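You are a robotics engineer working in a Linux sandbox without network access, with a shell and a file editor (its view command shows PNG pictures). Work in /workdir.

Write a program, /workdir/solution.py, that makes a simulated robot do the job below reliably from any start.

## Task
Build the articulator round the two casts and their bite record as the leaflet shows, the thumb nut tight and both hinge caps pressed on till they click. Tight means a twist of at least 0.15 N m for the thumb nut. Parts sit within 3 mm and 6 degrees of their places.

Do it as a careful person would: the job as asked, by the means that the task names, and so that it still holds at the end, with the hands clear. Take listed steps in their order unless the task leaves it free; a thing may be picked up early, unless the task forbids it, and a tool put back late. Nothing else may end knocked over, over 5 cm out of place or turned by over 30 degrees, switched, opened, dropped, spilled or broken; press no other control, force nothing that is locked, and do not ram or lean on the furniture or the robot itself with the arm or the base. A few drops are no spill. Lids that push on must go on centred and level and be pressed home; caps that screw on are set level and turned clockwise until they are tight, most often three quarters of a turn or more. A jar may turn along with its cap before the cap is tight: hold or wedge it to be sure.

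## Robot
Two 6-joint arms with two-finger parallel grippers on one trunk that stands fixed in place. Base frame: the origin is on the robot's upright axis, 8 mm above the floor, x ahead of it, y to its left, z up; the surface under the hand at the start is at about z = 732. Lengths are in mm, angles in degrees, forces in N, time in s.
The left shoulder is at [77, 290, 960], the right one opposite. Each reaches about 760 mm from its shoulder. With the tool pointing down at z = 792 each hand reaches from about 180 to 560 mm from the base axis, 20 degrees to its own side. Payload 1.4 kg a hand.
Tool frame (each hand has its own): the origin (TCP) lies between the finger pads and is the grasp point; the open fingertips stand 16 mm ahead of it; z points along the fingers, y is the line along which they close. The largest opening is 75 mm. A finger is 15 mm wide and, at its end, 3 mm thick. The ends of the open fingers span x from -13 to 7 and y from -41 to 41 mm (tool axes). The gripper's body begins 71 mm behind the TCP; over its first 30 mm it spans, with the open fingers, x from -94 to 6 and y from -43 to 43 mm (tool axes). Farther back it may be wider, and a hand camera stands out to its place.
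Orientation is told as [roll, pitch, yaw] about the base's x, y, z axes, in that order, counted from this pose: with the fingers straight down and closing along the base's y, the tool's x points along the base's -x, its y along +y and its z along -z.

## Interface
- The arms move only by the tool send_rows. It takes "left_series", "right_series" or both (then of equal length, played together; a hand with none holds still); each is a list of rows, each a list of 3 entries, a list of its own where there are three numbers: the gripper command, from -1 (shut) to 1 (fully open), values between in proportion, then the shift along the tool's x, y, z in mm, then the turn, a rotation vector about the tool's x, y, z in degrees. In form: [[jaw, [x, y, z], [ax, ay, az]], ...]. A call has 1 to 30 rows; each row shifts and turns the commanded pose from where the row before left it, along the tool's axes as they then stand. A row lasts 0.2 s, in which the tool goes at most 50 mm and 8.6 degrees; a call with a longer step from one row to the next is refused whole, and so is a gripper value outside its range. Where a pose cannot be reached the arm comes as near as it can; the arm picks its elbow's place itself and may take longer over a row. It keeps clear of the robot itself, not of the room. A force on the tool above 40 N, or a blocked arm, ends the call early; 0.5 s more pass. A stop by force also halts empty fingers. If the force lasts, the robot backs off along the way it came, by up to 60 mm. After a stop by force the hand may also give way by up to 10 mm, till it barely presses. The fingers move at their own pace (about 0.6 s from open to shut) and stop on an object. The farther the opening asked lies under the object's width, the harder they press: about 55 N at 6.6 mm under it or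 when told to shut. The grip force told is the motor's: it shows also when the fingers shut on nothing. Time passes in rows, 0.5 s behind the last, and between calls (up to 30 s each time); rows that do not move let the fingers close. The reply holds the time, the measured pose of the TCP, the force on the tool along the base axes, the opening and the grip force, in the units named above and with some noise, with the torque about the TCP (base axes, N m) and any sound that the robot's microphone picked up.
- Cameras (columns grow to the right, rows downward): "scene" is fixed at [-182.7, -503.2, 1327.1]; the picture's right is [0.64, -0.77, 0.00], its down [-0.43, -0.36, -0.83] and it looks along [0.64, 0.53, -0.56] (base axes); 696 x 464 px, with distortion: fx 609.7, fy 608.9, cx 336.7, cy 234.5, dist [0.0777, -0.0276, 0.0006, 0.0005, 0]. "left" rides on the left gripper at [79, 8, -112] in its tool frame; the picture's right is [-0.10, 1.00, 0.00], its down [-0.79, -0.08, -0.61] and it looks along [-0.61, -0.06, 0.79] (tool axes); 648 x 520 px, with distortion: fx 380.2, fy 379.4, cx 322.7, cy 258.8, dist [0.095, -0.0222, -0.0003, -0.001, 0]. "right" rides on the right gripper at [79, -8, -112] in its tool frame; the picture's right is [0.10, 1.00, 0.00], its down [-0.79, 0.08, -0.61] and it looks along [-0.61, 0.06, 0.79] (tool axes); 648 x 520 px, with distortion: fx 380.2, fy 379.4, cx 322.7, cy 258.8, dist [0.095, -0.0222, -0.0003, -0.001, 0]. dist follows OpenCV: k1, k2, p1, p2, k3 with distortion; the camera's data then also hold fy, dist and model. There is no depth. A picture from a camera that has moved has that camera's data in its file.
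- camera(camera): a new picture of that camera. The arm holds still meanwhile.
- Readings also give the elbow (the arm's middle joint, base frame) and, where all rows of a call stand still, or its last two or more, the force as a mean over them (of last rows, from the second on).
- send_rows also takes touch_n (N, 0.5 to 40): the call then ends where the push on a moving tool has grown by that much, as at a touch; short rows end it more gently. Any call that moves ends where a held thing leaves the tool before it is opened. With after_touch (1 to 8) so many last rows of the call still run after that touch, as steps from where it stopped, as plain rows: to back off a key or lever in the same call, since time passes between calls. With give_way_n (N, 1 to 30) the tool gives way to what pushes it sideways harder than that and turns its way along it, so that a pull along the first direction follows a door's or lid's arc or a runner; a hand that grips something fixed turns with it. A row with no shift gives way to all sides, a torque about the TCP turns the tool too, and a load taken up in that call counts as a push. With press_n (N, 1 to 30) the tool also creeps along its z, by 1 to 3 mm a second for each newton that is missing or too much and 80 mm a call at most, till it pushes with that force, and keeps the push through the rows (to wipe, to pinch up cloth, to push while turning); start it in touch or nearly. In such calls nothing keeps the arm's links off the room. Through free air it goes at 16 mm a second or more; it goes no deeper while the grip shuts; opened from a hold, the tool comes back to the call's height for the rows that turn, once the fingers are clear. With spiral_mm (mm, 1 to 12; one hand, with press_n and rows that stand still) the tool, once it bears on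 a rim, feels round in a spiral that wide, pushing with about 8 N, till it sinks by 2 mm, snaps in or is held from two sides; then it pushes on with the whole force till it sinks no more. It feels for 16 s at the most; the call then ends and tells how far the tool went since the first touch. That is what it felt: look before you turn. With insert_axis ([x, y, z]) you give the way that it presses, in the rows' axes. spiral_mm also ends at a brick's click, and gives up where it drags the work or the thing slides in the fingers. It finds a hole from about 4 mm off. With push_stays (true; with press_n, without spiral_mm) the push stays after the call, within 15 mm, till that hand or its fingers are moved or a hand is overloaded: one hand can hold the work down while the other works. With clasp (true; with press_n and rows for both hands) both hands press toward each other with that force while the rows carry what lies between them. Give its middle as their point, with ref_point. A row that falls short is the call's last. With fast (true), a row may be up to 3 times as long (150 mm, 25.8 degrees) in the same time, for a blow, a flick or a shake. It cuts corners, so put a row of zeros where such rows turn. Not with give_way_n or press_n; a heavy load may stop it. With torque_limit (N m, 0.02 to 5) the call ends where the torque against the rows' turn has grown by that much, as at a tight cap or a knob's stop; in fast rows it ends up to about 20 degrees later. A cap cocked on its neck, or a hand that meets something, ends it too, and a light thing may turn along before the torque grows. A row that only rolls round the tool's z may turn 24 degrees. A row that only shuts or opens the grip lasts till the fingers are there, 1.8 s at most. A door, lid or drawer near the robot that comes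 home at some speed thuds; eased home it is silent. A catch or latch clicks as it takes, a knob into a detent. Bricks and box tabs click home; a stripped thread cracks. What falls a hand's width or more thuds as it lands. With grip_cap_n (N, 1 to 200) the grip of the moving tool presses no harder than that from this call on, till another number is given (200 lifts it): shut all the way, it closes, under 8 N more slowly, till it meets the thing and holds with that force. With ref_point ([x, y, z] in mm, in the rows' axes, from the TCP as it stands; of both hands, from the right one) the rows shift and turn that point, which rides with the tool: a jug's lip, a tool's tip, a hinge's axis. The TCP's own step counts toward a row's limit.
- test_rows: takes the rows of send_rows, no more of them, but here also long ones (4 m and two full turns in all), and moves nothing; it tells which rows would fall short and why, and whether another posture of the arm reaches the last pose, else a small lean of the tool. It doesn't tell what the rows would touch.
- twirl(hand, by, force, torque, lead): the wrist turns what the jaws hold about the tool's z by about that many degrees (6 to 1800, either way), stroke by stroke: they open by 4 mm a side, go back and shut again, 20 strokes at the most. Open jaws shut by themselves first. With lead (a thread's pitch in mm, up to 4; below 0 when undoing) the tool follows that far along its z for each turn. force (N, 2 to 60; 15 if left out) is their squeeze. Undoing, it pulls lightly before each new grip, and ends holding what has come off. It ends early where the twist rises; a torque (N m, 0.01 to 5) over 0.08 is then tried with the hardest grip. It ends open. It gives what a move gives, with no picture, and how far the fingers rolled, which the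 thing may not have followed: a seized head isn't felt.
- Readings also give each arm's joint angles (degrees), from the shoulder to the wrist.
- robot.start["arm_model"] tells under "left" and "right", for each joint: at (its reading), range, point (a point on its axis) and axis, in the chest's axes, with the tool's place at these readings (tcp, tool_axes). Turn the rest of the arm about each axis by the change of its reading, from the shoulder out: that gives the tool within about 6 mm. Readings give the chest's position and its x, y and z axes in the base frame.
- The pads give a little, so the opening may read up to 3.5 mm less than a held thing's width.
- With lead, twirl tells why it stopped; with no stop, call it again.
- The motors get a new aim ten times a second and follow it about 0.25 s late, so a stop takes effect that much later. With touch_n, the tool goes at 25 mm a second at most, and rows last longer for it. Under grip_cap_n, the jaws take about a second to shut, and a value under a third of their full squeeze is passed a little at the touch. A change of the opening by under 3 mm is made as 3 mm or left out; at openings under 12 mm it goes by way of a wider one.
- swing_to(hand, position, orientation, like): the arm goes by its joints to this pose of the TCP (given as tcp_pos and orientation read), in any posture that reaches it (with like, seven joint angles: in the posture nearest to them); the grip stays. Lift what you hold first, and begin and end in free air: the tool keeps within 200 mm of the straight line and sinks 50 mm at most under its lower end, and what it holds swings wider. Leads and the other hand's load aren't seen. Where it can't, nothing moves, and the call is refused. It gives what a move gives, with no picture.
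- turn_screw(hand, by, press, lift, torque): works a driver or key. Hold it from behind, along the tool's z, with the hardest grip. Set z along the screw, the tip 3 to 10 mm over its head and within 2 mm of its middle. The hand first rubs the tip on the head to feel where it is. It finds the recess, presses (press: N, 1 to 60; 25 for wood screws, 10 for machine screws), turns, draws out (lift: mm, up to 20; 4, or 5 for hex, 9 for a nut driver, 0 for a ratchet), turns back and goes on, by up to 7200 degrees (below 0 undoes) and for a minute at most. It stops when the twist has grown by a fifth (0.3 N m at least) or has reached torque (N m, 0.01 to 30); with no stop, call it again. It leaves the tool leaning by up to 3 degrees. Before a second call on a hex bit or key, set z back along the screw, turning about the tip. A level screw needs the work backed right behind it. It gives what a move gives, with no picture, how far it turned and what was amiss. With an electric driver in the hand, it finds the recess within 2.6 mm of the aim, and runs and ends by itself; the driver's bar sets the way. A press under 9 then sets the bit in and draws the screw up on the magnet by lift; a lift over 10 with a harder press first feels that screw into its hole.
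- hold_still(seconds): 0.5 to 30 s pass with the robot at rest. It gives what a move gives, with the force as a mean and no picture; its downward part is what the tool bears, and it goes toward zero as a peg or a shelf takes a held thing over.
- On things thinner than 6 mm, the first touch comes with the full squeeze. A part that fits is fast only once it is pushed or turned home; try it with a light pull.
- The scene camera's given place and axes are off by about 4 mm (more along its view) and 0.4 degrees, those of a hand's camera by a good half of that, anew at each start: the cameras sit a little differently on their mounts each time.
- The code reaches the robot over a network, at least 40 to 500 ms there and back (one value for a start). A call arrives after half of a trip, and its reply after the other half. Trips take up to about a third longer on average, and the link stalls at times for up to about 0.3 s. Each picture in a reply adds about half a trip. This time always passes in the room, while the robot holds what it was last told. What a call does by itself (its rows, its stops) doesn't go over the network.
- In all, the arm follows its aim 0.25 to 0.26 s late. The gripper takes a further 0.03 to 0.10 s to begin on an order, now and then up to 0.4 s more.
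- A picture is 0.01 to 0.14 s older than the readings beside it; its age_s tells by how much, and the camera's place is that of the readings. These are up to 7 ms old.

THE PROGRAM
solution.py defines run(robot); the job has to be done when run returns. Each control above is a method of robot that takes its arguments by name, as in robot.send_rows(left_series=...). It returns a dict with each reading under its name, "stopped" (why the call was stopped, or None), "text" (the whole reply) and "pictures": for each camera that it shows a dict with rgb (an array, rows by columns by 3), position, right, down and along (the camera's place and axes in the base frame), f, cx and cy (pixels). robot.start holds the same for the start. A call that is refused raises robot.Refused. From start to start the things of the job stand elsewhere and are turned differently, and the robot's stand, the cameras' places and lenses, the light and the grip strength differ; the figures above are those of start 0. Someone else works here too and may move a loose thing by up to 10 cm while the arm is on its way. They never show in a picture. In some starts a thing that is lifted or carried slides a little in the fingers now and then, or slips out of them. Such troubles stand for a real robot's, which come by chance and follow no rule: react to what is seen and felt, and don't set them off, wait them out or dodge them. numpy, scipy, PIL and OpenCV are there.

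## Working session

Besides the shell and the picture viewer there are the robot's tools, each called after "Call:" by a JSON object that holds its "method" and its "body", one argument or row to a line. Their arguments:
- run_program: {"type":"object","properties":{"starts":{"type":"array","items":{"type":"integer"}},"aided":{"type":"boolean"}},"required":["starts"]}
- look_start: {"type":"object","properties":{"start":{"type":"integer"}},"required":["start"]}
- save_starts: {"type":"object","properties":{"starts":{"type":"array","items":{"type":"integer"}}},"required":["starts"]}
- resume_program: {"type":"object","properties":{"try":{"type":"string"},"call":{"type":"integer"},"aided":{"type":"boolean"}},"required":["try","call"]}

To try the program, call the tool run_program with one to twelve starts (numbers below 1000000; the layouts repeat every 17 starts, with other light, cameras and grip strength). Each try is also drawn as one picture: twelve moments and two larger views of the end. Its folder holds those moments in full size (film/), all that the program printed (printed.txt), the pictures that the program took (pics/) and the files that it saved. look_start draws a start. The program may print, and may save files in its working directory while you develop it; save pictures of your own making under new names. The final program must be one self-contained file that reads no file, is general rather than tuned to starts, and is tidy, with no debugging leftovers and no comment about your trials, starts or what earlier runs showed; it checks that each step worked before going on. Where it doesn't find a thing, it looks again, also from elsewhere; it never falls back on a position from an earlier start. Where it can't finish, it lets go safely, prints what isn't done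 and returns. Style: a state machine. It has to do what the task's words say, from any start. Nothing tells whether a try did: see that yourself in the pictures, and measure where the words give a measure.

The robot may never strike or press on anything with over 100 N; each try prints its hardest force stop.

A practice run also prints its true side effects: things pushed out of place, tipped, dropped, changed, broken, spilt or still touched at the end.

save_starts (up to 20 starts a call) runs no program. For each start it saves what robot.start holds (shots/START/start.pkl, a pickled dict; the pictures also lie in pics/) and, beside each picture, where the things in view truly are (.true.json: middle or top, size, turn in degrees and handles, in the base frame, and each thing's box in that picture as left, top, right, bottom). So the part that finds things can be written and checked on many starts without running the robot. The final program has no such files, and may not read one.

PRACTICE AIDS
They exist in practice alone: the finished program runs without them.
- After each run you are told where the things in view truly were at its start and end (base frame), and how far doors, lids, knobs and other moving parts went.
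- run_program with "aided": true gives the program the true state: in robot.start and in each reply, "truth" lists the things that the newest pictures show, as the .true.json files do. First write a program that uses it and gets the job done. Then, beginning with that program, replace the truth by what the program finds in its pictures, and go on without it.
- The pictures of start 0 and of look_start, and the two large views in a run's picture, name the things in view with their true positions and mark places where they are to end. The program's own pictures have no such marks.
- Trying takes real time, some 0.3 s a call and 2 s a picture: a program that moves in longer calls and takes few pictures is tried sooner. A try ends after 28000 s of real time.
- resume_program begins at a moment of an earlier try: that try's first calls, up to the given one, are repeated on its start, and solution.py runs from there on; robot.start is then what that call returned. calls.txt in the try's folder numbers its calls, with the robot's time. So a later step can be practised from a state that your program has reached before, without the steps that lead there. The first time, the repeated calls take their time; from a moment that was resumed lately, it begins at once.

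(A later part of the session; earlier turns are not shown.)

```bash
cd /workdir && cat src/g_hand.py src/h_world.py
```

```text
# ---------------------------------------------------------------------------
# Moving a soft arm exactly: commands lead the joints by their friction and load
# ---------------------------------------------------------------------------

class Setback(Exception):
    """A step did not work."""


CAMERA_MOUNT = {"left": from_twist([80.49, 7.14, -111.49, -0.4973, -0.54676, 1.60152]),
                "right": from_twist([79.49, -6.96, -111.98, -0.53443, -0.48377, 1.41511])}
STIFFNESS = np.radians([80, 80, 80, 10, 10, 10])              # N m per degree
FRICTION = np.array([0.3, 1.35, 0.72, 0.62, 0.6, 0.6])        # degrees that a moving joint trails
SMALLEST_STEP = np.array([0.25, 0.17, 0.6, 0.14, 0.15, 0.5])  # degrees; smaller steps are lost in stick and slip
WIDE_OPEN = 75.0
PAD = np.array([0.0, 0.0, 10.0])


class Hand:
    def __init__(self, robot, belief, name):
        self.robot, self.name = robot, name
        self.reply = robot.start
        self.linkage = Linkage(belief, name, self.read_joints())
        self.tool = Node(belief, self.linkage, np.eye(4), spread(0.5, 0.1))
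        self.camera = Node(belief, self.tool, CAMERA_MOUNT[name], spread(2.5, 0.25))
        self.told_mount = inverse(self.read_pose()) @ View(robot.start["pictures"][name]).told
        self.command, self.load, self.friction = self.joints, np.zeros(6), FRICTION
        self.opening, self.squeeze = WIDE_OPEN, 30.0
        self.in_step, self.clicks = False, 0
        self.other = None

    def reading(self, what):
        return np.array(self.reply[f"{self.name}_{what}"], float)

    def read_pose(self):
        turn = Rotation.from_euler("xyz", self.reading("orientation"), degrees=True)
        return pose(self.reading("tcp_pos"), turn.as_matrix() @ DOWNWARD)

    def read_joints(self):
        """The joint angles, with the rounding of their readings taken out by way of the pose's."""
        joints, told = np.delete(self.reading("joint angles"), 2), self.read_pose()
        points, axes, tool = chain(self.name, joints)
        slopes = np.c_[np.radians(np.cross(axes, tool[:3, 3] - points)), axes, np.eye(6)].T
        misses = np.r_[told[:3, 3] - tool[:3, 3], np.degrees(to_twist(told @ inverse(tool))[3:]), np.zeros(6)]
        return joints + np.linalg.lstsq(slopes, misses, rcond=None)[0]

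    @property
    def joints(self):
        return self.linkage.joints

    @property
    def gap(self):
        return float(self.reading("finger_gap"))

    def joints_for(self, tool):
        return self.linkage.joints_for(tool @ inverse(self.tool.rest))

    def tool_at(self, joints):
        return self.linkage.tool_at(joints) @ self.tool.rest

    def take(self, reply):
        self.reply = reply
        self.clicks += any(sound in str(reply.get("heard")) for sound in ("snap", "click"))
        self.linkage.follow(self.read_joints())

    def picture(self):
        view = View(self.robot.camera(camera=self.name)["pictures"][self.name])
        self.linkage.follow(backward(self.name, view.told @ inverse(self.told_mount)))
        return view

    def synchronise(self):
        """Makes the commanded pose a known one; rows only tell steps from it."""
        if self.in_step:
            return
        here = self.read_pose()
        try:
            self.take(self.robot.swing_to(hand=self.name, position=self.reading("tcp_pos").tolist(),
                                          orientation=self.reading("orientation").tolist()))
            self.in_step = True
        except self.robot.Refused:
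            return
        self.command = backward(self.name, here)

    def rows_to(self, command):
        for count in itertools.count(1):
            poses = [forward(self.name, joints) for joints in np.linspace(self.command, command, count + 1)]
            steps = np.array([to_twist(inverse(a) @ b) for a, b in zip(poses, poses[1:])])
            if norm(steps[:, :3]).max() < 48 and norm(steps[:, 3:]).max() < np.radians(8.4):
                self.command, jaw = command, 2 * self.opening / WIDE_OPEN - 1
                return [[jaw, step[:3].tolist(), np.degrees(step[3:]).tolist()] for step in steps]

    def send(self, commands, **options):
        rows = [row for command in commands for row in self.rows_to(command)]
        for first in range(0, len(rows), 30):
            series = {f"{self.name}_series": rows[first:first + 30]}
            self.take(self.robot.send_rows(**series, grip_cap_n=self.squeeze, **options))
            reasons = [f"{key}: {text}" for key, text in self.reply.items()
                       if text and (key.startswith("stopped") or "out of reach" in key)]
            if reasons:
                self.command, self.in_step = self.joints, False
                raise Setback(reasons[0])

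    def follow(self, path, push=0.0, point=PAD, free=True, **options):
        """Goes through these joint angles and comes to rest, all the while pushing down at a point of the tool."""
        before, path = self.joints, np.vstack([self.joints, path, *[path[-1]] * 3])
        way = np.tanh(np.diff(path[:-3], axis=0) / 0.02)
        lead = self.friction * np.vstack([0.8 * way[0], way, way[-1], way[-1], 0.4 * way[-1]])
        if push:
            lead += [self.lead_for(joints, point, -push * UP) for joints in path]
        self.send(path + self.load + lead, **options)
        if free:
            steady = np.abs(way[-3:].mean(0)) > 0.95
            short = np.clip(path[-1] - self.joints, -1, 1) * steady * np.where(np.abs(path[-1] - before) > 1.5, 1, 0.6)
            self.load = self.load + 0.55 * short
            self.friction = np.clip(self.friction + 0.15 * short * way[-1], 0.7 * FRICTION, 1.6 * FRICTION)

    def line(self, start, goal, pace):
        """Joint angles along a straight way between two sets of them, pace mm apart."""
        a, b = self.tool_at(start), self.tool_at(goal)
        count = int(max(norm(b[:3, 3] - a[:3, 3]), 4 * np.abs(goal - start).max()) / pace) + 1
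        swung = np.linspace(start, goal, count + 1)[1:]
        straight = np.array([self.joints_for(pose(position, self.tool_at(joints)[:3, :3]))
                             for joints, position in zip(swung, np.linspace(a[:3, 3], b[:3, 3], count + 1)[1:])])
        return straight if min(map(leeway, straight)) > -1 else swung

    def glide(self, goal, pace=8.0, free=True):
        joints = self.joints_for(goal)
        if leeway(joints) < -4:
            raise Setback("the arm does not reach there")
        self.follow(self.line(self.joints, joints, pace), free=free)

    def missing(self, goal, point):
        """The shift of a point of the tool, and the turn, that would bring the tool to the goal."""
        here = self.tool.placed
        return np.r_[apply(goal, point) - apply(here, point), to_twist(goal @ inverse(here))[3:]]

    def lead_for(self, joints, point, force, twist=0.0):
        """The lead of the joints for a force at a point of the tool and a twist about the upright."""
        torques = joint_torques(self.name, joints, force, apply(forward(self.name, joints), point))
        return (torques + twist * chain(self.name, joints)[1][:, 2]) / STIFFNESS

    def step_to(self, goal, point, slack=1.0):
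        """The joints' step to a goal near by; where the elbow or the trunk joint would jump, the wrist makes up for it."""
        twists = self.linkage.twists(self.joints)
        twists[:3] += np.cross(twists[3:].T, apply(self.tool.placed, point)).T
        weights, missing, moving = np.array([1, 1, 0.6, 30, 30, 50]), self.missing(goal, point), np.ones(6, bool)
        for joint in (2, 0, 0):
            step = np.linalg.lstsq(weights[:, None] * twists * moving, weights * missing, rcond=1e-6)[0]
            moving[joint] = abs(step[joint]) > SMALLEST_STEP[joint]
        moving &= np.abs(step) > SMALLEST_STEP * [1, slack, 1, slack, slack, slack]
        return moving * (step + np.sign(step) * JOINT_PLAY + self.linkage.play)

    def creep(self, goal, point, push=0.0, free=True):
        path = np.linspace(self.joints, self.joints + self.step_to(goal, point), 3)[1:]
        self.follow(path, push, point, free)

    def settle(self, goal, point=PAD, slack=1.0):
        for _ in range(6):
            step = self.step_to(goal, point, slack)
            if not step.any():
                return
            if np.abs(step).max() > 3:
                self.glide(goal)
            else:
                self.creep(goal, point)

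    def lean(self, joints, push, point=PAD, twist=0.0):
        """Stays at these joint angles, pushing down at a point of the tool and twisting clockwise."""
        self.send(np.linspace(self.command, joints + self.load + self.lead_for(joints, point, -push * UP, -twist), 3)[1:])

    def relax(self):
        self.lean(self.joints, 0.0)

    def set_jaws(self, opening, squeeze=None):
        self.opening, self.squeeze = float(np.clip(opening, 0, WIDE_OPEN)), squeeze or self.squeeze
        self.send([self.command] * (3 if opening else 7))


# ---------------------------------------------------------------------------
# Finding the things and keeping track of them
# ---------------------------------------------------------------------------

MODEL_ERROR = spread(0.15, 0.1)
ANYWHERE = spread([40, 40, 0.15], [0.15, 0.15, 15])
NUDGED = spread([4, 4, 0.1], [0.1, 0.1, 5])
PLAY = spread([1.5, 1.5, 0.5], [0.8, 0.8, 2])
SLID = spread(3, 5)
LEVEL = np.linalg.inv(spread([1e3, 1e3, 0.6], [0.9, 0.9, 1e3]))
GOOD_FIT = 0.5


class Thing(Node):
    def __init__(self, belief, name, kind, seat=None, base=None):
        self.name, self.kind, self.shape, self.seat, self.base = name, kind, kind.shape, seat, base
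        self.found = self.set_on = self.fastened = False
        super().__init__(belief, None, np.eye(4), np.zeros((6, 6)))

    def attach(self, parent, rest, doubt):
        super().attach(parent, rest, self.possible(doubt))

    def possible(self, doubt):
        """A round thing's turn about its own axis neither shows nor matters."""
        keep = np.array([1, 1, 1, 1, 1, self.kind.period != ROUND])
        return doubt * keep * keep[:, None]

    @property
    def middle(self):
        return apply(self.placed, self.shape.middle)

    @property
    def done(self):
        return self.set_on and (self.fastened or self.kind not in (NUT, CAP))

    def misfit(self, place):
        """The shift of its middle, its turn and its tilt, counted from a place."""
        off = inverse(place) @ self.placed
        turn = 0.0 if self.kind.period == ROUND else wrap(yaw_of(off), self.kind.period)
        return self.middle - apply(place, self.shape.middle), turn, tilt_of(off)

    def sits(self, place, limits):
        shift, turn, tilt = self.misfit(place)
        if self.kind in (NUT, CAP) and not self.fastened:
            shift, tilt = shift - np.clip(shift[2], 0, self.kind.proud - 1) * UP, tilt / 2
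        return norm(shift) < limits[0] and np.hypot(turn, tilt) < limits[1]

    def turns(self):
        return [upright(0, 0, 0, yaw) for yaw in np.arange(0, 360, self.kind.period)]


class World:
    def __init__(self, robot):
        self.robot, self.belief = robot, Belief()
        self.bench = Node(self.belief, None, pose((0, 0, 738)), spread([0, 0, 15], [0.03, 0.03, 0]))
        self.left, self.right = self.hands = [Hand(robot, self.belief, name) for name in SIDE]
        self.left.other, self.right.other = self.right, self.left
        self.frame, self.leaflet, self.stand = fixtures = [
            Thing(self.belief, *named) for named in (("frame", FRAME), ("leaflet", LEAFLET), ("stand", STAND))]
        self.named = {thing.name: thing for thing in fixtures}
        for name, kind, seat, base in STEPS:
            self.named[name] = Thing(self.belief, name, kind, pose(seat), self.named[base])
        self.things = list(self.named.values())
        self.parts = self.things[len(fixtures):]
        self.site = None

    def study_fingers(self, hand):
        """Finds how the camera sits on its mount from the outlines of the fingers."""
        fit = Fit(hand.picture(), finger_outlines(hand.gap), *self.belief.expect(hand.camera, hand.tool), reach=20)
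        if fit.score > GOOD_FIT:
            self.belief.learn(hand.camera, hand.tool, fit.at, fit.information, fit.pull)

    def look(self, hand):
        """Takes a picture and learns from it; gives the things that it confirms."""
        return Sight(self, hand, hand.picture()).study()

    def jostle(self, share=0.1):
        """The frame and all that is on it may have shifted under a touch, but seated parts tend to lie level."""
        self.belief.loosen(self.frame, NUDGED / 200, 1.0)
        for part in self.parts:
            if part.parent is self.frame:
                self.belief.loosen(part, part.possible(share * PLAY), 1.0)
            if part.done:
                self.belief.learn(self.frame, part, upright(*part.rest[:2, 3], part.seat[2, 3], yaw_of(part.rest)), LEVEL)

    def place_of(self, part):
        """Where the leaflet draws the part."""
        return self.frame.placed @ part.seat

    def seat_of(self, part):
        """The part's place, but centred on what it goes onto."""
        drawn = self.place_of(part)
        if part.base is self.frame:
            return drawn
        carried = part.base.placed @ inverse(part.base.seat) @ part.seat
        return shifted(drawn, (apply(carried, part.kind.lead) - apply(drawn, part.kind.lead)) * [1, 1, 0])

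    def on_bench(self, position):
        if self.site is None:
            return 250 < position[0] < 750 and abs(position[1]) < 400
        x, y, _ = apply(inverse(self.site), position)
        return -220 < x < 370 and -520 < y < 470


class Sight:
    """What one picture tells of the world."""

    def __init__(self, world, hand, view):
        self.world, self.belief, self.hand, self.camera, self.view = world, world.belief, hand, hand.camera, view

    def study(self):
        """Learns from the surest fits first, so that they guide the others."""
        world = self.world
        fits = {thing: self.fit(thing) for thing in world.things if thing.found and self.in_view(thing)}
        order = sorted(fits, key=lambda thing: -fits[thing].score * min(fits[thing].support, 40) ** 0.25)
        confirmed = [thing for thing in order if fits[thing].seen > 0.15 and self.track(thing)]
        for thing in world.things:
            if not thing.found and (thing is world.frame or world.frame.parent) and self.find(thing):
                confirmed.append(thing)
        return confirmed

    def in_view(self, thing):
        middle = apply(inverse(self.camera.placed), thing.middle)
        return middle[2] > 30 and norm(middle[:2]) - thing.shape.radius < middle[2]

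    def screens(self, thing, at):
        """The solids that may hide the thing, in the camera's axes."""
        screens = screens_of(gripper_shape(round(self.hand.gap)), inverse(self.camera.rest))
        middle, back = apply(at, thing.shape.middle), inverse(self.camera.placed)
        for other in self.world.things:
            if other is not thing and other.found:
                other_at = back @ other.placed
                there = apply(other_at, other.shape.middle)
                if norm(unit(there) - unit(middle)) < other.shape.radius / norm(there) + thing.shape.radius / norm(middle) + 0.05:
                    screens += screens_of(other.shape, other_at)
        return screens

    def fit(self, thing, slack=None):
        """The best fit within the doubt, by way of a search where that spans more than a few pixels."""
        shape, view = thing.shape, self.view
        expected, doubt = self.belief.expect(self.camera, thing)
        doubt = MODEL_ERROR + (doubt if slack is None else 3 * doubt + slack)
        screens = self.screens(thing, expected)
        fits = [Fit(view, shape, expected, doubt, screens, 5)]
        if fits[0].seen > 0.15 and fits[0].score < 0.93:
            blur, guesses = fits[0].outline.variants(expected, doubt)
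            if blur > 2:
                starts = search(view, shape, guesses, screens, 2 * int(min(1.5 * blur + 2, 45)), thing.kind.colour, 2)
                fits += [Fit(view, shape, expected, doubt, screens, 6, start) for _, start in starts]
        return max(fits, key=lambda fit: fit.merit)

    def track(self, thing):
        fit = self.fit(thing)
        if fit.seen < 0.2:
            return False
        loose = thing.parent is self.world.bench
        if fit.seen > 0.35 and (fit.score < 0.8 or thing.parent is self.hand.tool):
            slack = thing.possible(NUDGED if loose else self.slack(thing))
            moved = self.fit(thing, slack)
            if moved.merit > fit.merit + 0.08 and moved.score > GOOD_FIT + 0.05 and moved.seen > 0.3:
                self.belief.loosen(thing, slack, 1.0)
                fit = moved
        if fit.score > GOOD_FIT:
            self.learn(thing, fit)
            return True
        if loose and fit.seen > 0.5 and fit.score < 0.3 and thing is not self.world.leaflet:
            thing.found = False
        return False

    def slack(self, thing):
        """A held thing slides along the pads and turns about the line between them."""
        if thing.parent is not self.hand.tool:
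            return PLAY if thing.done else SLID
        carry = adjoint(inverse(thing.rest) @ pose(PAD))
        return carry @ spread([3, 0.3, 3], [2, 7, 2]) @ carry.T

    def learn(self, thing, fit):
        error = MODEL_ERROR * (100 if thing is self.world.leaflet else 1)
        self.belief.learn(self.camera, thing, fit.at, fit.information, fit.pull, error)

    def find(self, thing):
        world = self.world
        if thing.name in IN_STAND:
            return False
        bench, doubt = self.belief.expect(self.camera, world.bench)
        if thing is world.leaflet:
            site = inverse(world.bench.placed) @ world.site
            candidates, reach = [[site @ upright(x, y, 0, yaw) for x in range(190, 320, 30)
                                  for y in range(-120, 121, 40) for yaw in (-4, 0, 4)]], 24
        else:
            candidates, reach = (self.blobs if thing.kind.colour else self.sweep)(thing, bench), 16
        best = None
        for rests in candidates:
            screens = self.screens(thing, bench @ rests[0])
            guesses = [bench @ rest for rest in rests]
            for _, start in search(self.view, thing.shape, guesses, screens, reach + 2 * int(thing.shape.radius / 12) % 24,
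                                   thing.kind.colour, 3):
                rest = inverse(bench) @ start
                rest = upright(*self.on_plane(bench, start[:3, 3], 0)[:2], 0, yaw_of(rest))
                carry = adjoint(inverse(rest))
                prior = carry @ doubt @ carry.T + thing.possible(ANYWHERE) + MODEL_ERROR
                fit = Fit(self.view, thing.shape, bench @ rest, prior, screens, 8)
                if self.convincing(thing, fit) and (best is None or fit.score > best[0].score):
                    best = fit, rest
        if best is None:
            return False
        thing.attach(world.bench, best[1], ANYWHERE)
        thing.found = True
        self.learn(thing, best[0])
        if world.site is None:
            world.site = thing.placed
        if thing is world.stand:
            self.fill_stand()
        return True

    def convincing(self, thing, fit):
        if thing is self.world.leaflet:
            return fit.score > 0.45 and fit.seen > 0.2
        if fit.score < 0.6 or fit.seen < 0.6:
            return False
        if not thing.kind.colour:
            return True
        outline = fit.outline
        inner = (outline.pixels - 3 * outline.normals)[outline.contour]
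        return self.view.sample(inner[None], self.view.colour(thing.kind.colour)).mean() > 0.3

    def fill_stand(self):
        """The posts and the pin stand in the stand's holes; each is confirmed before it is gripped."""
        world = self.world
        nearer = min(world.stand.turns(), key=lambda turn: norm(apply(world.stand.placed @ turn, IN_STAND["left post"])
                                                                - world.frame.middle))
        for name, hole in IN_STAND.items():
            thing = world.named[name]
            if thing.parent in (None, world.stand):
                lean = 2.0 if thing.kind is PIN else 0.5
                thing.attach(world.stand, nearer @ pose(hole), spread([0.4, 0.4, 0.3], [lean, lean, 1.5]))
                thing.found = True

    @staticmethod
    def on_plane(bench, ray, height):
        """Where a ray meets the level plane at a height over the bench, in the bench's axes."""
        eye, way = inverse(bench)[:3, 3], ray @ bench[:3, :3]
        return eye + way * (height - eye[2]) / min(way[2], -1e-6)

    def vacant(self, thing, position):
        """Whether the thing could lie there: on the bench, and not where another thing is."""
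        position = apply(self.world.bench.placed, position)
        others = [other for other in self.world.things if other.found and other is not thing]
        solids = [solid for other in others for solid in screens_of(other.shape, other.placed)]
        return self.world.on_bench(position) and not any((planes @ np.r_[position, 1]).max() < 3 for planes in solids)

    def blobs(self, thing, bench):
        """For each patch of the thing's colour and size, the ways in which the thing might lie there."""
        mask = (self.view.colour(thing.kind.colour) > 0.5).astype(np.uint8)
        for corners in gripper_shape(round(self.hand.gap)).corners:
            hull = cv2.convexHull(self.view.project(apply(inverse(self.camera.rest), corners)).astype(np.int32))
            cv2.polylines(cv2.fillConvexPoly(mask, hull, 0), [hull], True, 0, 9)
        mask = cv2.morphologyEx(mask, cv2.MORPH_OPEN, np.ones((3, 3), np.uint8))
        _, _, stats, centres = cv2.connectedComponentsWithStats(mask)
        found = []
        for area, ray in zip(stats[1:, cv2.CC_STAT_AREA], self.view.rays(centres)[1:]):
            position = self.on_plane(bench, ray, thing.shape.middle[2])
            size = thing.shape.radius * self.view.focal[0] / max(apply(bench, position)[2], 1)
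            if 0.4 < area / size ** 2 < 5 and self.vacant(thing, position):
                yaws = np.arange(0, thing.kind.period, 15 if thing.shape.radius < 60 else 7.5)
                found.append((-area, [upright(*position[:2], 0, yaw) for yaw in yaws]))
        return [rests for _, rests in sorted(found, key=lambda item: item[0])[:5]]

    def sweep(self, thing, bench, cell=1.5):
        """The likeliest places of the thing's outline, in the picture redrawn as if taken from straight above."""
        y, x = np.mgrid[-560:660:cell, 180:860:cell].astype(np.float32)
        coarse = np.stack([x, y, np.full_like(x, thing.shape.box[1, 2])], -1)
        pixels = self.view.project(apply(bench, coarse))
        rows, columns = np.nonzero(self.view.inside(pixels))
        if not len(rows):
            return []
        window = np.s_[rows.min():rows.max() + 1, columns.min():columns.max() + 1]
        x, y, pixels = x[window], y[window], pixels[window]
        shown = padded(self.view.inside(pixels).astype(np.float32), 0)
        maps = [layer * shown for layer in edge_maps(self.view.sample(pixels))]
        points, _, outward, _, contour = thing.shape.seen_from(1e4 * UP + 1)
        chosen = np.flatnonzero(contour)[::max(1, contour.sum() // 60)]
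        found = []
        for yaw in np.arange(0, thing.kind.period, 4 if thing.kind.period != ROUND else ROUND):
            offsets = np.round(points[chosen] @ rot("z", yaw).T / cell).astype(int) + SEARCH_PAD
            score = sum(maps[b][row:row + x.shape[0]:2, column:column + x.shape[1]:2]
                        for b, (column, row, _) in zip(direction_bins(outward[chosen] @ rot("z", yaw).T), offsets))
            _, top, _, (column, row) = cv2.minMaxLoc(score)
            position = np.array([x[2 * row, 2 * column], y[2 * row, 2 * column], thing.shape.middle[2]])
            if top > 0.4 * len(chosen) and self.vacant(thing, position):
                found.append((-top, [upright(*position[:2], 0, yaw)]))
        return [rests for _, rests in sorted(found, key=lambda item: item[0])[:4]]
```

```bash
cd /workdir && cat src/i_planner.py src/c_parts.py
```

```text
# ---------------------------------------------------------------------------
# Choosing grasps and ways that are within reach and clear of everything
# ---------------------------------------------------------------------------

TILTS = (-30, -15, 0, 12, 24, 36, 46, 54)
SPARE_OPENING = 16.0
CARRY_HEIGHT = 75.0
STOPOVER_COST = 4.0
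STROKE_STEP = 8.0
PARKED = np.array([-20.0, -13.0, 108.0, 60.0, 90.0, 0.0])


def block(*spans):
    return halfspaces(list(itertools.product(*spans)))


TRUNK = [block((-200, 168), (-470, 470), (820, 905)), block((-200, 50), (-50, 50), (0, 1800))]
BENCH = block((-200, 1500), (-1500, 1500), (-100, 0))
SURROUNDINGS = [block((-400, 500), (-1200, -495), (-100, 185)), block((50, 500), (-1200, -570), (0, 420)),
                block((345, 600), (-1200, 1200), (0, 1200)), block((-200, 500), (462, 1200), (0, 70))]
WRIST_BALLS = np.array([(x, y, -88, 20) for x in (-78, -55, -32, -10) for y in (-34, -11, 11, 34)]
                       + [(-44, 0, z, 38) for z in (-120, -145, -170)]
                       + [(x, 0, -132 + 0.2 * x, 12) for x in (5, 25, 45, 62)] + [(84, 0, -119, 23)], float)


@functools.lru_cache(maxsize=None)
def gripper_balls(gap):
    """Rows of centre and radius that fill the fingers, the wrist and the camera."""
    balls, sections = [], np.array(FINGER_SECTIONS[::-1], float)
    for z in (14, 9, 3, -4, -12, -21, -32, -45, -60):
        back, inner, outer = (np.interp(z, sections[:, 0], column) for column in sections.T[1:])
        radius = (outer - inner) / 2
        for x in np.linspace(back + radius, 6.2 - radius, int((6.2 - back) / (5 + radius)) + 2):
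            balls += [(x, side * (gap / 2 + inner + radius), z, radius) for side in (1, -1)]
    return np.vstack([balls, WRIST_BALLS])


def arm_balls(hand, joints, tool_balls):
    points = chain(hand.name, joints)[0]
    links = np.vstack([np.linspace(points[2], points[3], 7), points[3:5].mean(0)])
    return (np.vstack([apply(hand.tool_at(joints), tool_balls[:, :3]), links]),
            np.r_[tool_balls[:, 3], np.full(len(links), 45.0)])


class Room:
    """All that one arm has to keep clear of, but for the part that it handles."""

    def __init__(self, world, hand, part=None):
        self.hand, self.bench = hand, world.bench.placed[2, 3]
        self.things = []
        for thing in world.things:
            if thing.found and thing is not part:
                margin = [0, 0, 0, 8 * (thing is world.leaflet)]
                self.things += [planes - margin for planes in screens_of(thing.shape, thing.placed)]
        solids = self.things + TRUNK + [BENCH @ inverse(world.bench.placed)]
        if world.site is not None:
            solids += [planes @ inverse(world.site) for planes in SURROUNDINGS]
        self.planes, self.firsts = np.vstack(solids), np.cumsum([0] + [len(planes) for planes in solids[:-1]])
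        self.other = arm_balls(hand.other, hand.other.joints, gripper_balls(WIDE_OPEN)[::-3])

    def distances(self, points):
        return np.maximum.reduceat(self.planes[:, :3] @ points.T + self.planes[:, 3:], self.firsts).min(0)

    def clearance(self, joints, tool_balls):
        centres, radii = arm_balls(self.hand, joints, tool_balls)
        between = (cdist(centres, self.other[0]) - self.other[1]).min(1) - 20
        return (np.minimum(self.distances(centres), between) - radii).min()

    def way(self, goal, held=None):
        """Legs of joint angles from here to the goal: up, across and down."""
        hand, balls = self.hand, gripper_balls(round(self.hand.gap))
        if held:
            balls = np.vstack([balls, np.c_[apply(held.rest, held.shape.skin), np.full(len(held.shape.skin), 2.0)]])
        ends = [hand.tool_at(joints) for joints in (hand.joints, goal)]
        heights = [(apply(end, balls[:, :3])[:, 2] - balls[:, 3]).min() - self.bench for end in ends]
        wanted = [min(self.clearance(hand.joints, balls) - 2, 8), 18, min(self.clearance(goal, balls) - 2, 8)]
        direct = hand.line(hand.joints, goal, 15)
        if len(direct) < 6 and min(self.clearance(joints, balls) for joints in direct) > min(wanted):
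            return [direct]
        best = -np.inf, None
        for level, pull in itertools.product(CARRY_HEIGHT + np.arange(0, 160, 25), (0, 60, 130)):
            stops = [hand.joints, *(self.above(end, level - height, pull) for end, height in zip(ends, heights)), goal]
            legs = [hand.line(a, b, pace) for a, b, pace in zip(stops, stops[1:], (15, 22, 15))]
            short = min(min(self.clearance(joints, balls) for joints in leg) - need for leg, need in zip(legs, wanted))
            if short > best[0]:
                best = short, [leg for leg, start in zip(legs, stops) if np.abs(leg[-1] - start).max() > 0.5]
            if short > 0:
                break
        if best[0] < -8:
            raise Setback("there is no clear way")
        return best[1]

    def above(self, tool, rise, pull):
        inward = unit((SHOULDER * [1, SIDE[self.hand.name], 1] - tool[:3, 3]) * [1, 1, 0])
        joints = self.hand.joints_for(shifted(tool, max(rise, 0) * UP + pull * inward))
        return np.clip(joints, JOINT_LOW + 1, JOINT_HIGH - 1)

    def vantages(self, point):
        """Poses of the tool from which its camera has a good view of the point."""
        x, y, _ = point - SHOULDER * [1, SIDE[self.hand.name], 1]
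        for yaw in np.degrees(np.arctan2(y, x)) + np.array([-25, 25]):
            for tilt, away in itertools.product((32, 20, 5, -10, 45), (150, 210)):
                tool = pose(point, rot("z", yaw) @ rot("y", -tilt) @ DOWNWARD) @ pose((0.35 * away - 36, 0, -away))
                if self.strain(tool, 0) < 3 and self.clearance(self.hand.joints_for(tool), gripper_balls(WIDE_OPEN)) > 20:
                    yield tool
                    break

    def strain(self, tool, rise):
        """How awkward it is for the arm to go straight up and down between the tool's pose and the rise above it."""
        cost = 0.0
        for lift in (0, rise):
            joints = self.hand.joints_for(shifted(tool, lift * UP))
            if leeway(joints) < 2:
                return np.inf
            cost += (max(0, 10 - leeway(joints)) / 8) ** 2 + (max(0, 60 - joints[2]) / 18) ** 2
            cost += (joints[5] / 130) ** 2 + ((joints[4] - 90) / 50) ** 2
        return cost

    def crowding(self, tool, rise, opening, watched):
        """How near the arm comes to other things there, and whether they hide the watched point."""
        balls = gripper_balls(opening).copy()
        balls[:, 3] += np.clip(0.12 * (9 - balls[:, 2]), 0, 5)
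        clear = min(self.clearance(self.hand.joints_for(shifted(tool, lift * UP)), balls) for lift in (4, rise / 2, rise))
        eye = apply(tool, self.hand.camera.rest[:3, 3]) + rise / 2 * UP
        if clear < 0.5:
            return np.inf
        return (max(0, 6 - clear) / 2) ** 2 + 0.7 * hidden(self.things, eye, watched[None])[0]


@dataclass
class Move:
    """One carry of a part; pick and place are the tool's poses in the part's axes."""
    cost: float
    hand: Hand
    grip: Grip
    pick: np.ndarray
    place: np.ndarray
    stopover: tuple = None      # what it is put on and where, if that is not yet its seat
    origin: tuple = None        # what it was taken from, and where

    @property
    def opening(self):
        return min(self.grip.width + SPARE_OPENING, WIDE_OPEN)


@dataclass
class Stroke:
    """A grasp of the nut, counted from its middle, that the hand can turn from the yaw first down to the yaw last."""
    hand: Hand
    grasp: np.ndarray
    opening: float
    first: float
    last: float
    turned: float = 0.0
    bound: bool = False

    @property
    def halfway(self):
        return (self.first + self.last) / 2

    @property
    def yaw(self):
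        return self.halfway + wrap(yaw_of(self.hand.tool.placed @ inverse(self.grasp)) - self.halfway)

    @property
    def middle(self):
        return (self.hand.tool.placed @ inverse(self.grasp))[:3, 3]

    def tool(self, middle, yaw):
        return pose(middle, rot("z", yaw)) @ self.grasp

    def arc(self, middle, yaw, pace=STROKE_STEP):
        """Joint angles that turn the hand to a yaw, while it soon gets to the given middle."""
        yaw = min(yaw, self.first + 2)
        shares = np.linspace(0, 1, max(int(abs(yaw - self.yaw) / pace) + 2, 4))[1:]
        soon = np.minimum(shares * max(abs(yaw - self.yaw) / 60, 1), 1)
        return [self.hand.joints_for(self.tool(self.middle + near * (middle - self.middle), self.yaw + share * (yaw - self.yaw)))
                for share, near in zip(shares, soon)]

    def drawn_arc(self, place, pace=STROKE_STEP):
        """The rest of the stroke, drawing the nut toward its place."""
        return self.arc(self.middle + np.clip(2 * (place[:3, 3] - self.middle), -3, 3) * [1, 1, 0] - 0.5 * UP, self.last, pace)


def hover(part, grip):
    """How far above its grasp the tool is clear of the part, and the part is clear of its seat."""
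    return max(part.shape.box[1, 2] - grip.low + 14, 30)


def grasp_of(grip, tilt):
    """The tool's pose in the part's axes, with the fingers leaning away from the camera by the tilt."""
    reach = 5.5 * np.cos(np.radians(tilt)) + 6 * abs(np.sin(np.radians(tilt)))
    return upright(grip.x, 0, grip.low + reach, grip.yaw) @ pose(rotation=rot("y", -tilt) @ DOWNWARD) @ pose(-PAD)


class Planner:
    def __init__(self, world, part):
        self.world, self.part = world, part
        self.rooms = [Room(world, hand, part) for hand in world.hands]
        for room in self.rooms:
            room.other = arm_balls(room.hand.other, PARKED, WRIST_BALLS)

    def holds(self, at, mouth=0.0):
        """For each hand, grip and tilt that will do for the part at that pose: the cost and the grasp."""
        table, watched = {}, apply(at, self.part.shape.middle)
        for room, grip, tilt in itertools.product(self.rooms, self.part.kind.grips, TILTS):
            rise, opening = max(hover(self.part, grip), mouth + 15), min(grip.width + SPARE_OPENING, WIDE_OPEN)
            grasps = [turn @ grasp_of(grip, tilt) for turn in self.part.turns()]
            strains = [room.strain(at @ grasp, rise) + (grip.cost + (tilt / 35) ** 2) / 2 for grasp in grasps]
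            best = np.inf
            for i in np.argsort(strains):
                if strains[i] >= best:
                    break
                cost = strains[i] + room.crowding(at @ grasps[i], rise, opening, watched)
                if cost < best:
                    best, table[room.hand, grip, tilt] = cost, (cost, grasps[i])
        return table

    @staticmethod
    def join(picks, places, stopover=None):
        moves = [Move(cost + places[key][0], *key[:2], grasp, places[key][1], stopover)
                 for key, (cost, grasp) in picks.items() if key in places]
        return min(moves, key=lambda move: move.cost, default=Move(np.inf, None, None, None, None))

    def next_move(self):
        """Straight to the seat if one grasp serves at both ends, else to a stopover from where one does."""
        part = self.part
        picks, places = self.holds(part.placed), self.holds(self.world.seat_of(part), part.kind.mouth)
        move = self.join(picks, places)
        total = move.cost
        for parent, rest in self.stopovers():
            if total < STOPOVER_COST + 2:
                break
            between = self.holds(parent.placed @ rest, 20)
            first = self.join(picks, between, (parent, rest))
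            cost = first.cost + self.join(between, places).cost + STOPOVER_COST
            if cost < total:
                move, total = first, cost
        if total == np.inf:
            raise Setback(f"no grasp takes the {part.name} to its seat")
        return move

    def stroke(self):
        """The longest clockwise turn that a hand can give the part where it is."""
        part, best = self.part, (1.0, None)
        grip = part.kind.grips[0]
        for room, tilt in itertools.product(self.rooms, (15, 8, 24, 36)):
            stroke = None
            for yaw in np.arange(176, -180, -STROKE_STEP):
                if stroke is None:
                    grasp, worth = pose(-part.shape.middle) @ grasp_of(grip, tilt), -abs(tilt - 15) / 5
                    stroke = Stroke(room.hand, grasp, grip.width + SPARE_OPENING, yaw, yaw)
                tool = stroke.tool(part.middle, yaw)
                cost = room.strain(tool, 3)
                if cost > 5 or room.crowding(tool, 10, stroke.opening, part.middle) > 6:
                    stroke = None
                    continue
                worth += 1 - cost / 8
                if worth > best[0]:
                    best = worth, replace(stroke, last=yaw)
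        if best[1] is None:
            raise Setback("neither hand can turn it")
        return best[1]

    def stopovers(self):
        world, part = self.world, self.part
        if part.kind is POST:
            for other in world.parts:
                if other.kind is POST and other is not part and other.parent is not world.frame:
                    yield world.frame, other.seat
        if part.name in IN_STAND:
            return
        reach = norm(part.shape.skin[:, :2]).max()
        grid = np.array(list(itertools.product(np.arange(-170 + reach, 150, 20), np.arange(-420, 421, 20), [0])))
        spots = apply(world.site, grid)
        solids = self.rooms[0].things
        free = np.min([(np.c_[spots + 8 * UP, np.ones(len(spots))] @ planes.T).max(1) for planes in solids], 0)
        spots = spots[free > reach + 12]
        far = norm(spots[:, :2] - [380, 0]) + 0.6 * norm(spots - part.middle)
        for _ in range(4):
            if len(spots):
                spot = spots[np.argmin(far)]
                for yaw in np.arange(0, part.kind.period, 30):
                    yield world.bench, upright(*apply(inverse(world.bench.placed), spot)[:2], 0, yaw)
                spots, far = spots[norm(spots - spot) > 70], far[norm(spots - spot) > 70]


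# ---------------------------------------------------------------------------
# The gripper
# ---------------------------------------------------------------------------

FINGER_OUTER = np.array([(6.0, 2.8, 14.3), (6.16, 7.53, -12.72), (6.4, 23.14, -50.6)])
FINGER_INNER = np.array([(5.4, 0.03, 14.46), (-5.13, 0.0, 14.52), (-18.7, 0.08, -0.82), (-45.8, 1.96, -30.6)])
FINGER_SECTIONS = ((15, -5.3, 0, 2.8), (-13, -30, 0.5, 7.5), (-55, -69, 2, 25), (-70, -84, 2, 25))


def finger_outlines(gap):
    shape = Shape(1.5)
    for side in (1, -1):
        outer, inner = ((line + [0, gap / 2, 0]) * [1, side, 1] for line in (FINGER_OUTER, FINGER_INNER))
        toward = unit(np.array([79, -side * gap / 2, -100.0]))
        tip = np.array([outer[0] + [0, 0.6 * side, 0.58], inner[0] + [0, -0.6 * side, 0.58]])
        shape.contour(outer, [0, side, 0], toward).contour(tip, UP, toward, 3).contour(inner, [0, -side, 0], toward)
    return shape


@functools.lru_cache(maxsize=None)
def gripper_shape(gap):
    shape = Shape()
    for side in (1, -1):
        for pair in zip(FINGER_SECTIONS, FINGER_SECTIONS[1:]):
            shape.solid([(x, side * (gap / 2 + y), z) for z, back, *ys in pair for x in (6.2, back) for y in ys])
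    return shape.solid(list(itertools.product((-94, 6), (-50, 50), (-100, -67))))


# ---------------------------------------------------------------------------
# The parts. Each has its origin under its middle, x toward the hinge, z up
# ---------------------------------------------------------------------------

CAST = mirrored([(28.5, 29), (-1.5, 29), (-22.5, 19), (-28.5, 0)])
TEETH_OUTSIDE = mirrored([(18, 26.9), (0, 23.2), (-14, 17.7), (-20.7, 8), (-22.3, 0)])
TEETH_INSIDE = mirrored([(17, 15), (0, 11), (-10, 8), (-15, 4), (-17, 0)])
UNSEEN = dict(top=0, side=0, foot=0)


def frame_shape():
    shape = Shape(3).prism(rectangle(47.6, 84, 74), 3.2, 28, 1.9, foot=0.7)
    shape.prism(rectangle(-30, 48.6, 36), 3.2, 18.3, 1.9, foot=0.7)
    shape.prism(rectangle(-84, -29, 20), 3.2, 18.4, 1.9, foot=0.7)
    shape.hole(rectangle(-12.3, 29.3, 16.45), 18.3, 0.3, 1.6).hole(circle(9.7, -63.1), 18.4, 0.3, 1.7)
    for y in (55.1, -55.1):
        shape.hole(rectangle(57.5, 74.1, 6.5, y), 28, 0.3, 1.5)
    return shape


def incisal_table_shape():
    shape = Shape().prism(circle(15), 7, 22, 1).prism(circle(9, n=12), 0, 7, **UNSEEN)
    return shape.hole(circle(7.9), 22, 0.3).hole(circle(4.9), 22, 0.3, 3.2)


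def plate_shape():
    shape = Shape(2, "blue").prism(rectangle(-27, 27, 27), 8, 20, 1.7).prism(rectangle(-20, 20, 16), 0, 8, **UNSEEN)
    return shape.hole(rectangle(-18.7, 18.7, 14.5), 20, 0.3, 1.8)


def lower_cast_shape():
    shape = Shape(2, "yellow").prism(CAST, 8, 23.4, 0.5, crease=0.5).prism(rectangle(-18, 18, 14), 0, 8, **UNSEEN)
    for a, b, c, d in zip(TEETH_OUTSIDE, TEETH_OUTSIDE[1:], TEETH_INSIDE, TEETH_INSIDE[1:]):
        shape.solid([(*corner, z) for corner in (a, b, c, d) for z in (23.4, 39.1)])
        a, b = np.r_[a, 39.1], np.r_[b, 39.1]
        shape.edge(a, b, UP, np.cross(unit(b - a), UP), 2.6, 0, 0.3)
    return shape


def record_shape():
    outline = mirrored([(24, 31.4), (-0.3, 27.1), (-17, 18.2), (-23.9, 7.3)])
    return Shape(2, "purple").prism(outline, 0, 11, 0.1, crease=0.2)


def upper_cast_shape():
    shape = Shape(2, "green").prism(CAST, 16.5, 36, 0.5, crease=0.5).prism(TEETH_OUTSIDE, 0, 16.5, **UNSEEN)
    shape.prism(circle(2.95, 0.6, n=16), 46, 59.6, foot=0, top=0.3, side=0.3)
    return shape.prism(circle(3, 19.6, n=16), 41.6, 42.6, foot=0, side=0, top=0.2, crease=1)


def post_shape():
    shape = Shape().prism(rectangle(-11, 11, 9), 20, 96, 1.3, crease=0.5, foot=0.5)
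    shape.prism(rectangle(-8, 8, 6), 0, 20, 0.5, top=0, side=0.5, foot=0.3)
    angles = np.linspace(-1.05, 1.05, 8)
    for side in (1, -1):
        shape.prism(side * 9 * np.c_[np.cos(angles), np.sin(angles)], 96, 112, foot=0, top=0.3, side=0.6)
    return shape


def arm_shape():
    shape = Shape().prism(rectangle(-75, 60, 13), 0.6, 12, 1.6, foot=0.5, crease=0.5)
    shape.prism(rectangle(59.2, 75, 45), 0, 12, 1.6, foot=0.5, crease=0.5)
    for ends in ((45, 67), (-67, -45)):
        shape.prism(circle(3.8, n=16), *ends, top=0.3, side=0.3, foot=0.3, crease=0, at=pose((67, 0, 6), rot("x", -90)))
    for radius, x in ((3.85, 29), (3.85, 10), (4.5, -61.7)):
        shape.hole(circle(radius, x, n=16), 12, 1.5)
    return shape


def nut_shape():
    return Shape().prism(circle(12.3), 0, 13.3).hole(circle(11.35), 14.4).hole(circle(3.15, n=16), 14.4, 1)


def pin_shape():
    shape = Shape().prism(circle(8.9), 94, 114, 0.8, crease=0)
    return shape.prism(circle(4, n=16), 0, 95, top=0, foot=0, side=0.7)


def leaflet_shape():
    board = pose((-96, 0, 2), rot("y", -60))
    shape = Shape(8).prism(rectangle(0, 297, 210), -3.5, 0, crease=0, at=board)
    lines = [[(x, -201, 0), (x, 201, 0)] for x in (7.5, 93, 180, 266.5)]
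    lines += [[(7.5, y, 0), (266.5, y, 0)] for y in (-201, -101, 0, 101, 201)]
    for line in lines:
        shape.contour(apply(board, line), [1, 1, 1], board[:3, 2], 0.5)
    return shape.prism(rectangle(-90, 96, 200), 0, 3, **UNSEEN)


@dataclass(frozen=True)
class Grip:
    """The fingers close across the part, turned by yaw, at x, with their tips at the height low."""
    width: float
    low: float
    x: float = 0.0
    yaw: float = 0.0
    cost: float = 0.0


def both_ways(*grips):
    return tuple(replace(grip, yaw=grip.yaw + turn) for grip in grips for turn in (0, 180))


@dataclass(frozen=True, eq=False)
class Kind:
    shape: Shape
    colour: str = None
    period: float = 360.0       # the turn after which it looks the same; ROUND for any turn
    grips: tuple = ()
    squeeze: float = 25.0       # N
    mouth: float = 8.0          # how far above its seat it first meets what takes it
    lead: tuple = (0, 0, 0)     # the point of it that goes in first
    proud: float = 3.5          # how far above its seat it may stand when it is let go


ROUND = 15.0
FRAME = Kind(frame_shape(), "black")
LEAFLET = Kind(leaflet_shape())
STAND = Kind(Shape(3, "wood").prism(rectangle(-25, 25, 75), 0.2, 30, 1.5), "wood", 180)
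INCISAL_TABLE = Kind(incisal_table_shape(), "white", ROUND, (Grip(30, 10),), mouth=7)
PLATE = Kind(plate_shape(), "blue", 180, (Grip(54, 10.5), Grip(54, 10.5, yaw=90, cost=0.3)))
LOWER_CAST = Kind(lower_cast_shape(), "yellow", 360, both_ways(Grip(58, 11, x=7), Grip(57, 11, yaw=90, cost=1)), 35)
RECORD = Kind(record_shape(), "purple", 360,
              both_ways(Grip(48, 2.2, yaw=90), Grip(59, 2.2, x=8, cost=1)), 15, 3.5, proud=1.8)
UPPER_CAST = Kind(upper_cast_shape(), "green", 360,
                  both_ways(Grip(58, 20, x=7), Grip(57, 20, yaw=90, cost=1)), 35, 3.5, proud=1.8)
POST = Kind(post_shape(), None, 180, (Grip(18, 72), Grip(22, 72, yaw=90)), 40, 20, proud=8)
ARM = Kind(arm_shape(), None, 360, both_ways(Grip(26, 2.5, x=19)), 50, 24, (10, 0, 0), 3.2)
NUT = Kind(nut_shape(), "brass", ROUND, (Grip(24, 3),), 35, 12, proud=8.5)
CAP = Kind(Shape(2, "red").prism(circle(13.9), 0, 14.9, 0.6, crease=0), "red", ROUND, (Grip(27, 3.5),), 30, 8, proud=4.2)
PIN = Kind(pin_shape(), None, ROUND, (Grip(18, 97),), 35, 88, proud=5)

# The leaflet's steps: each part's name and kind, its seat on the frame, and what it goes onto.
STEPS = (
    ("incisal table", INCISAL_TABLE, (-63, 0, 10.3), "frame"),
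    ("mounting plate", PLATE, (8.8, 0, 10), "frame"),
    ("lower cast", LOWER_CAST, (8.5, 0, 22), "mounting plate"),
    ("bite record", RECORD, (7, 0, 58.5), "lower cast"),
    ("upper cast", UPPER_CAST, (8.5, 0, 65.5), "bite record"),
    ("left post", POST, (66, 55, 8), "frame"),
    ("right post", POST, (66, -55, 8), "frame"),
    ("arm", ARM, (-1, 0, 102), "upper cast"),
    ("thumb nut", NUT, (9, 0, 114), "upper cast"),
    ("left cap", CAP, (66, 55, 115.3), "left post"),
    ("right cap", CAP, (66, -55, 115.3), "right post"),
    ("incisal pin", PIN, (-63, 0, 26), "arm"),
)
IN_STAND = {"left post": (0, 50, 10), "right post": (0, -50, 10), "incisal pin": (0, 0, 5)}
```

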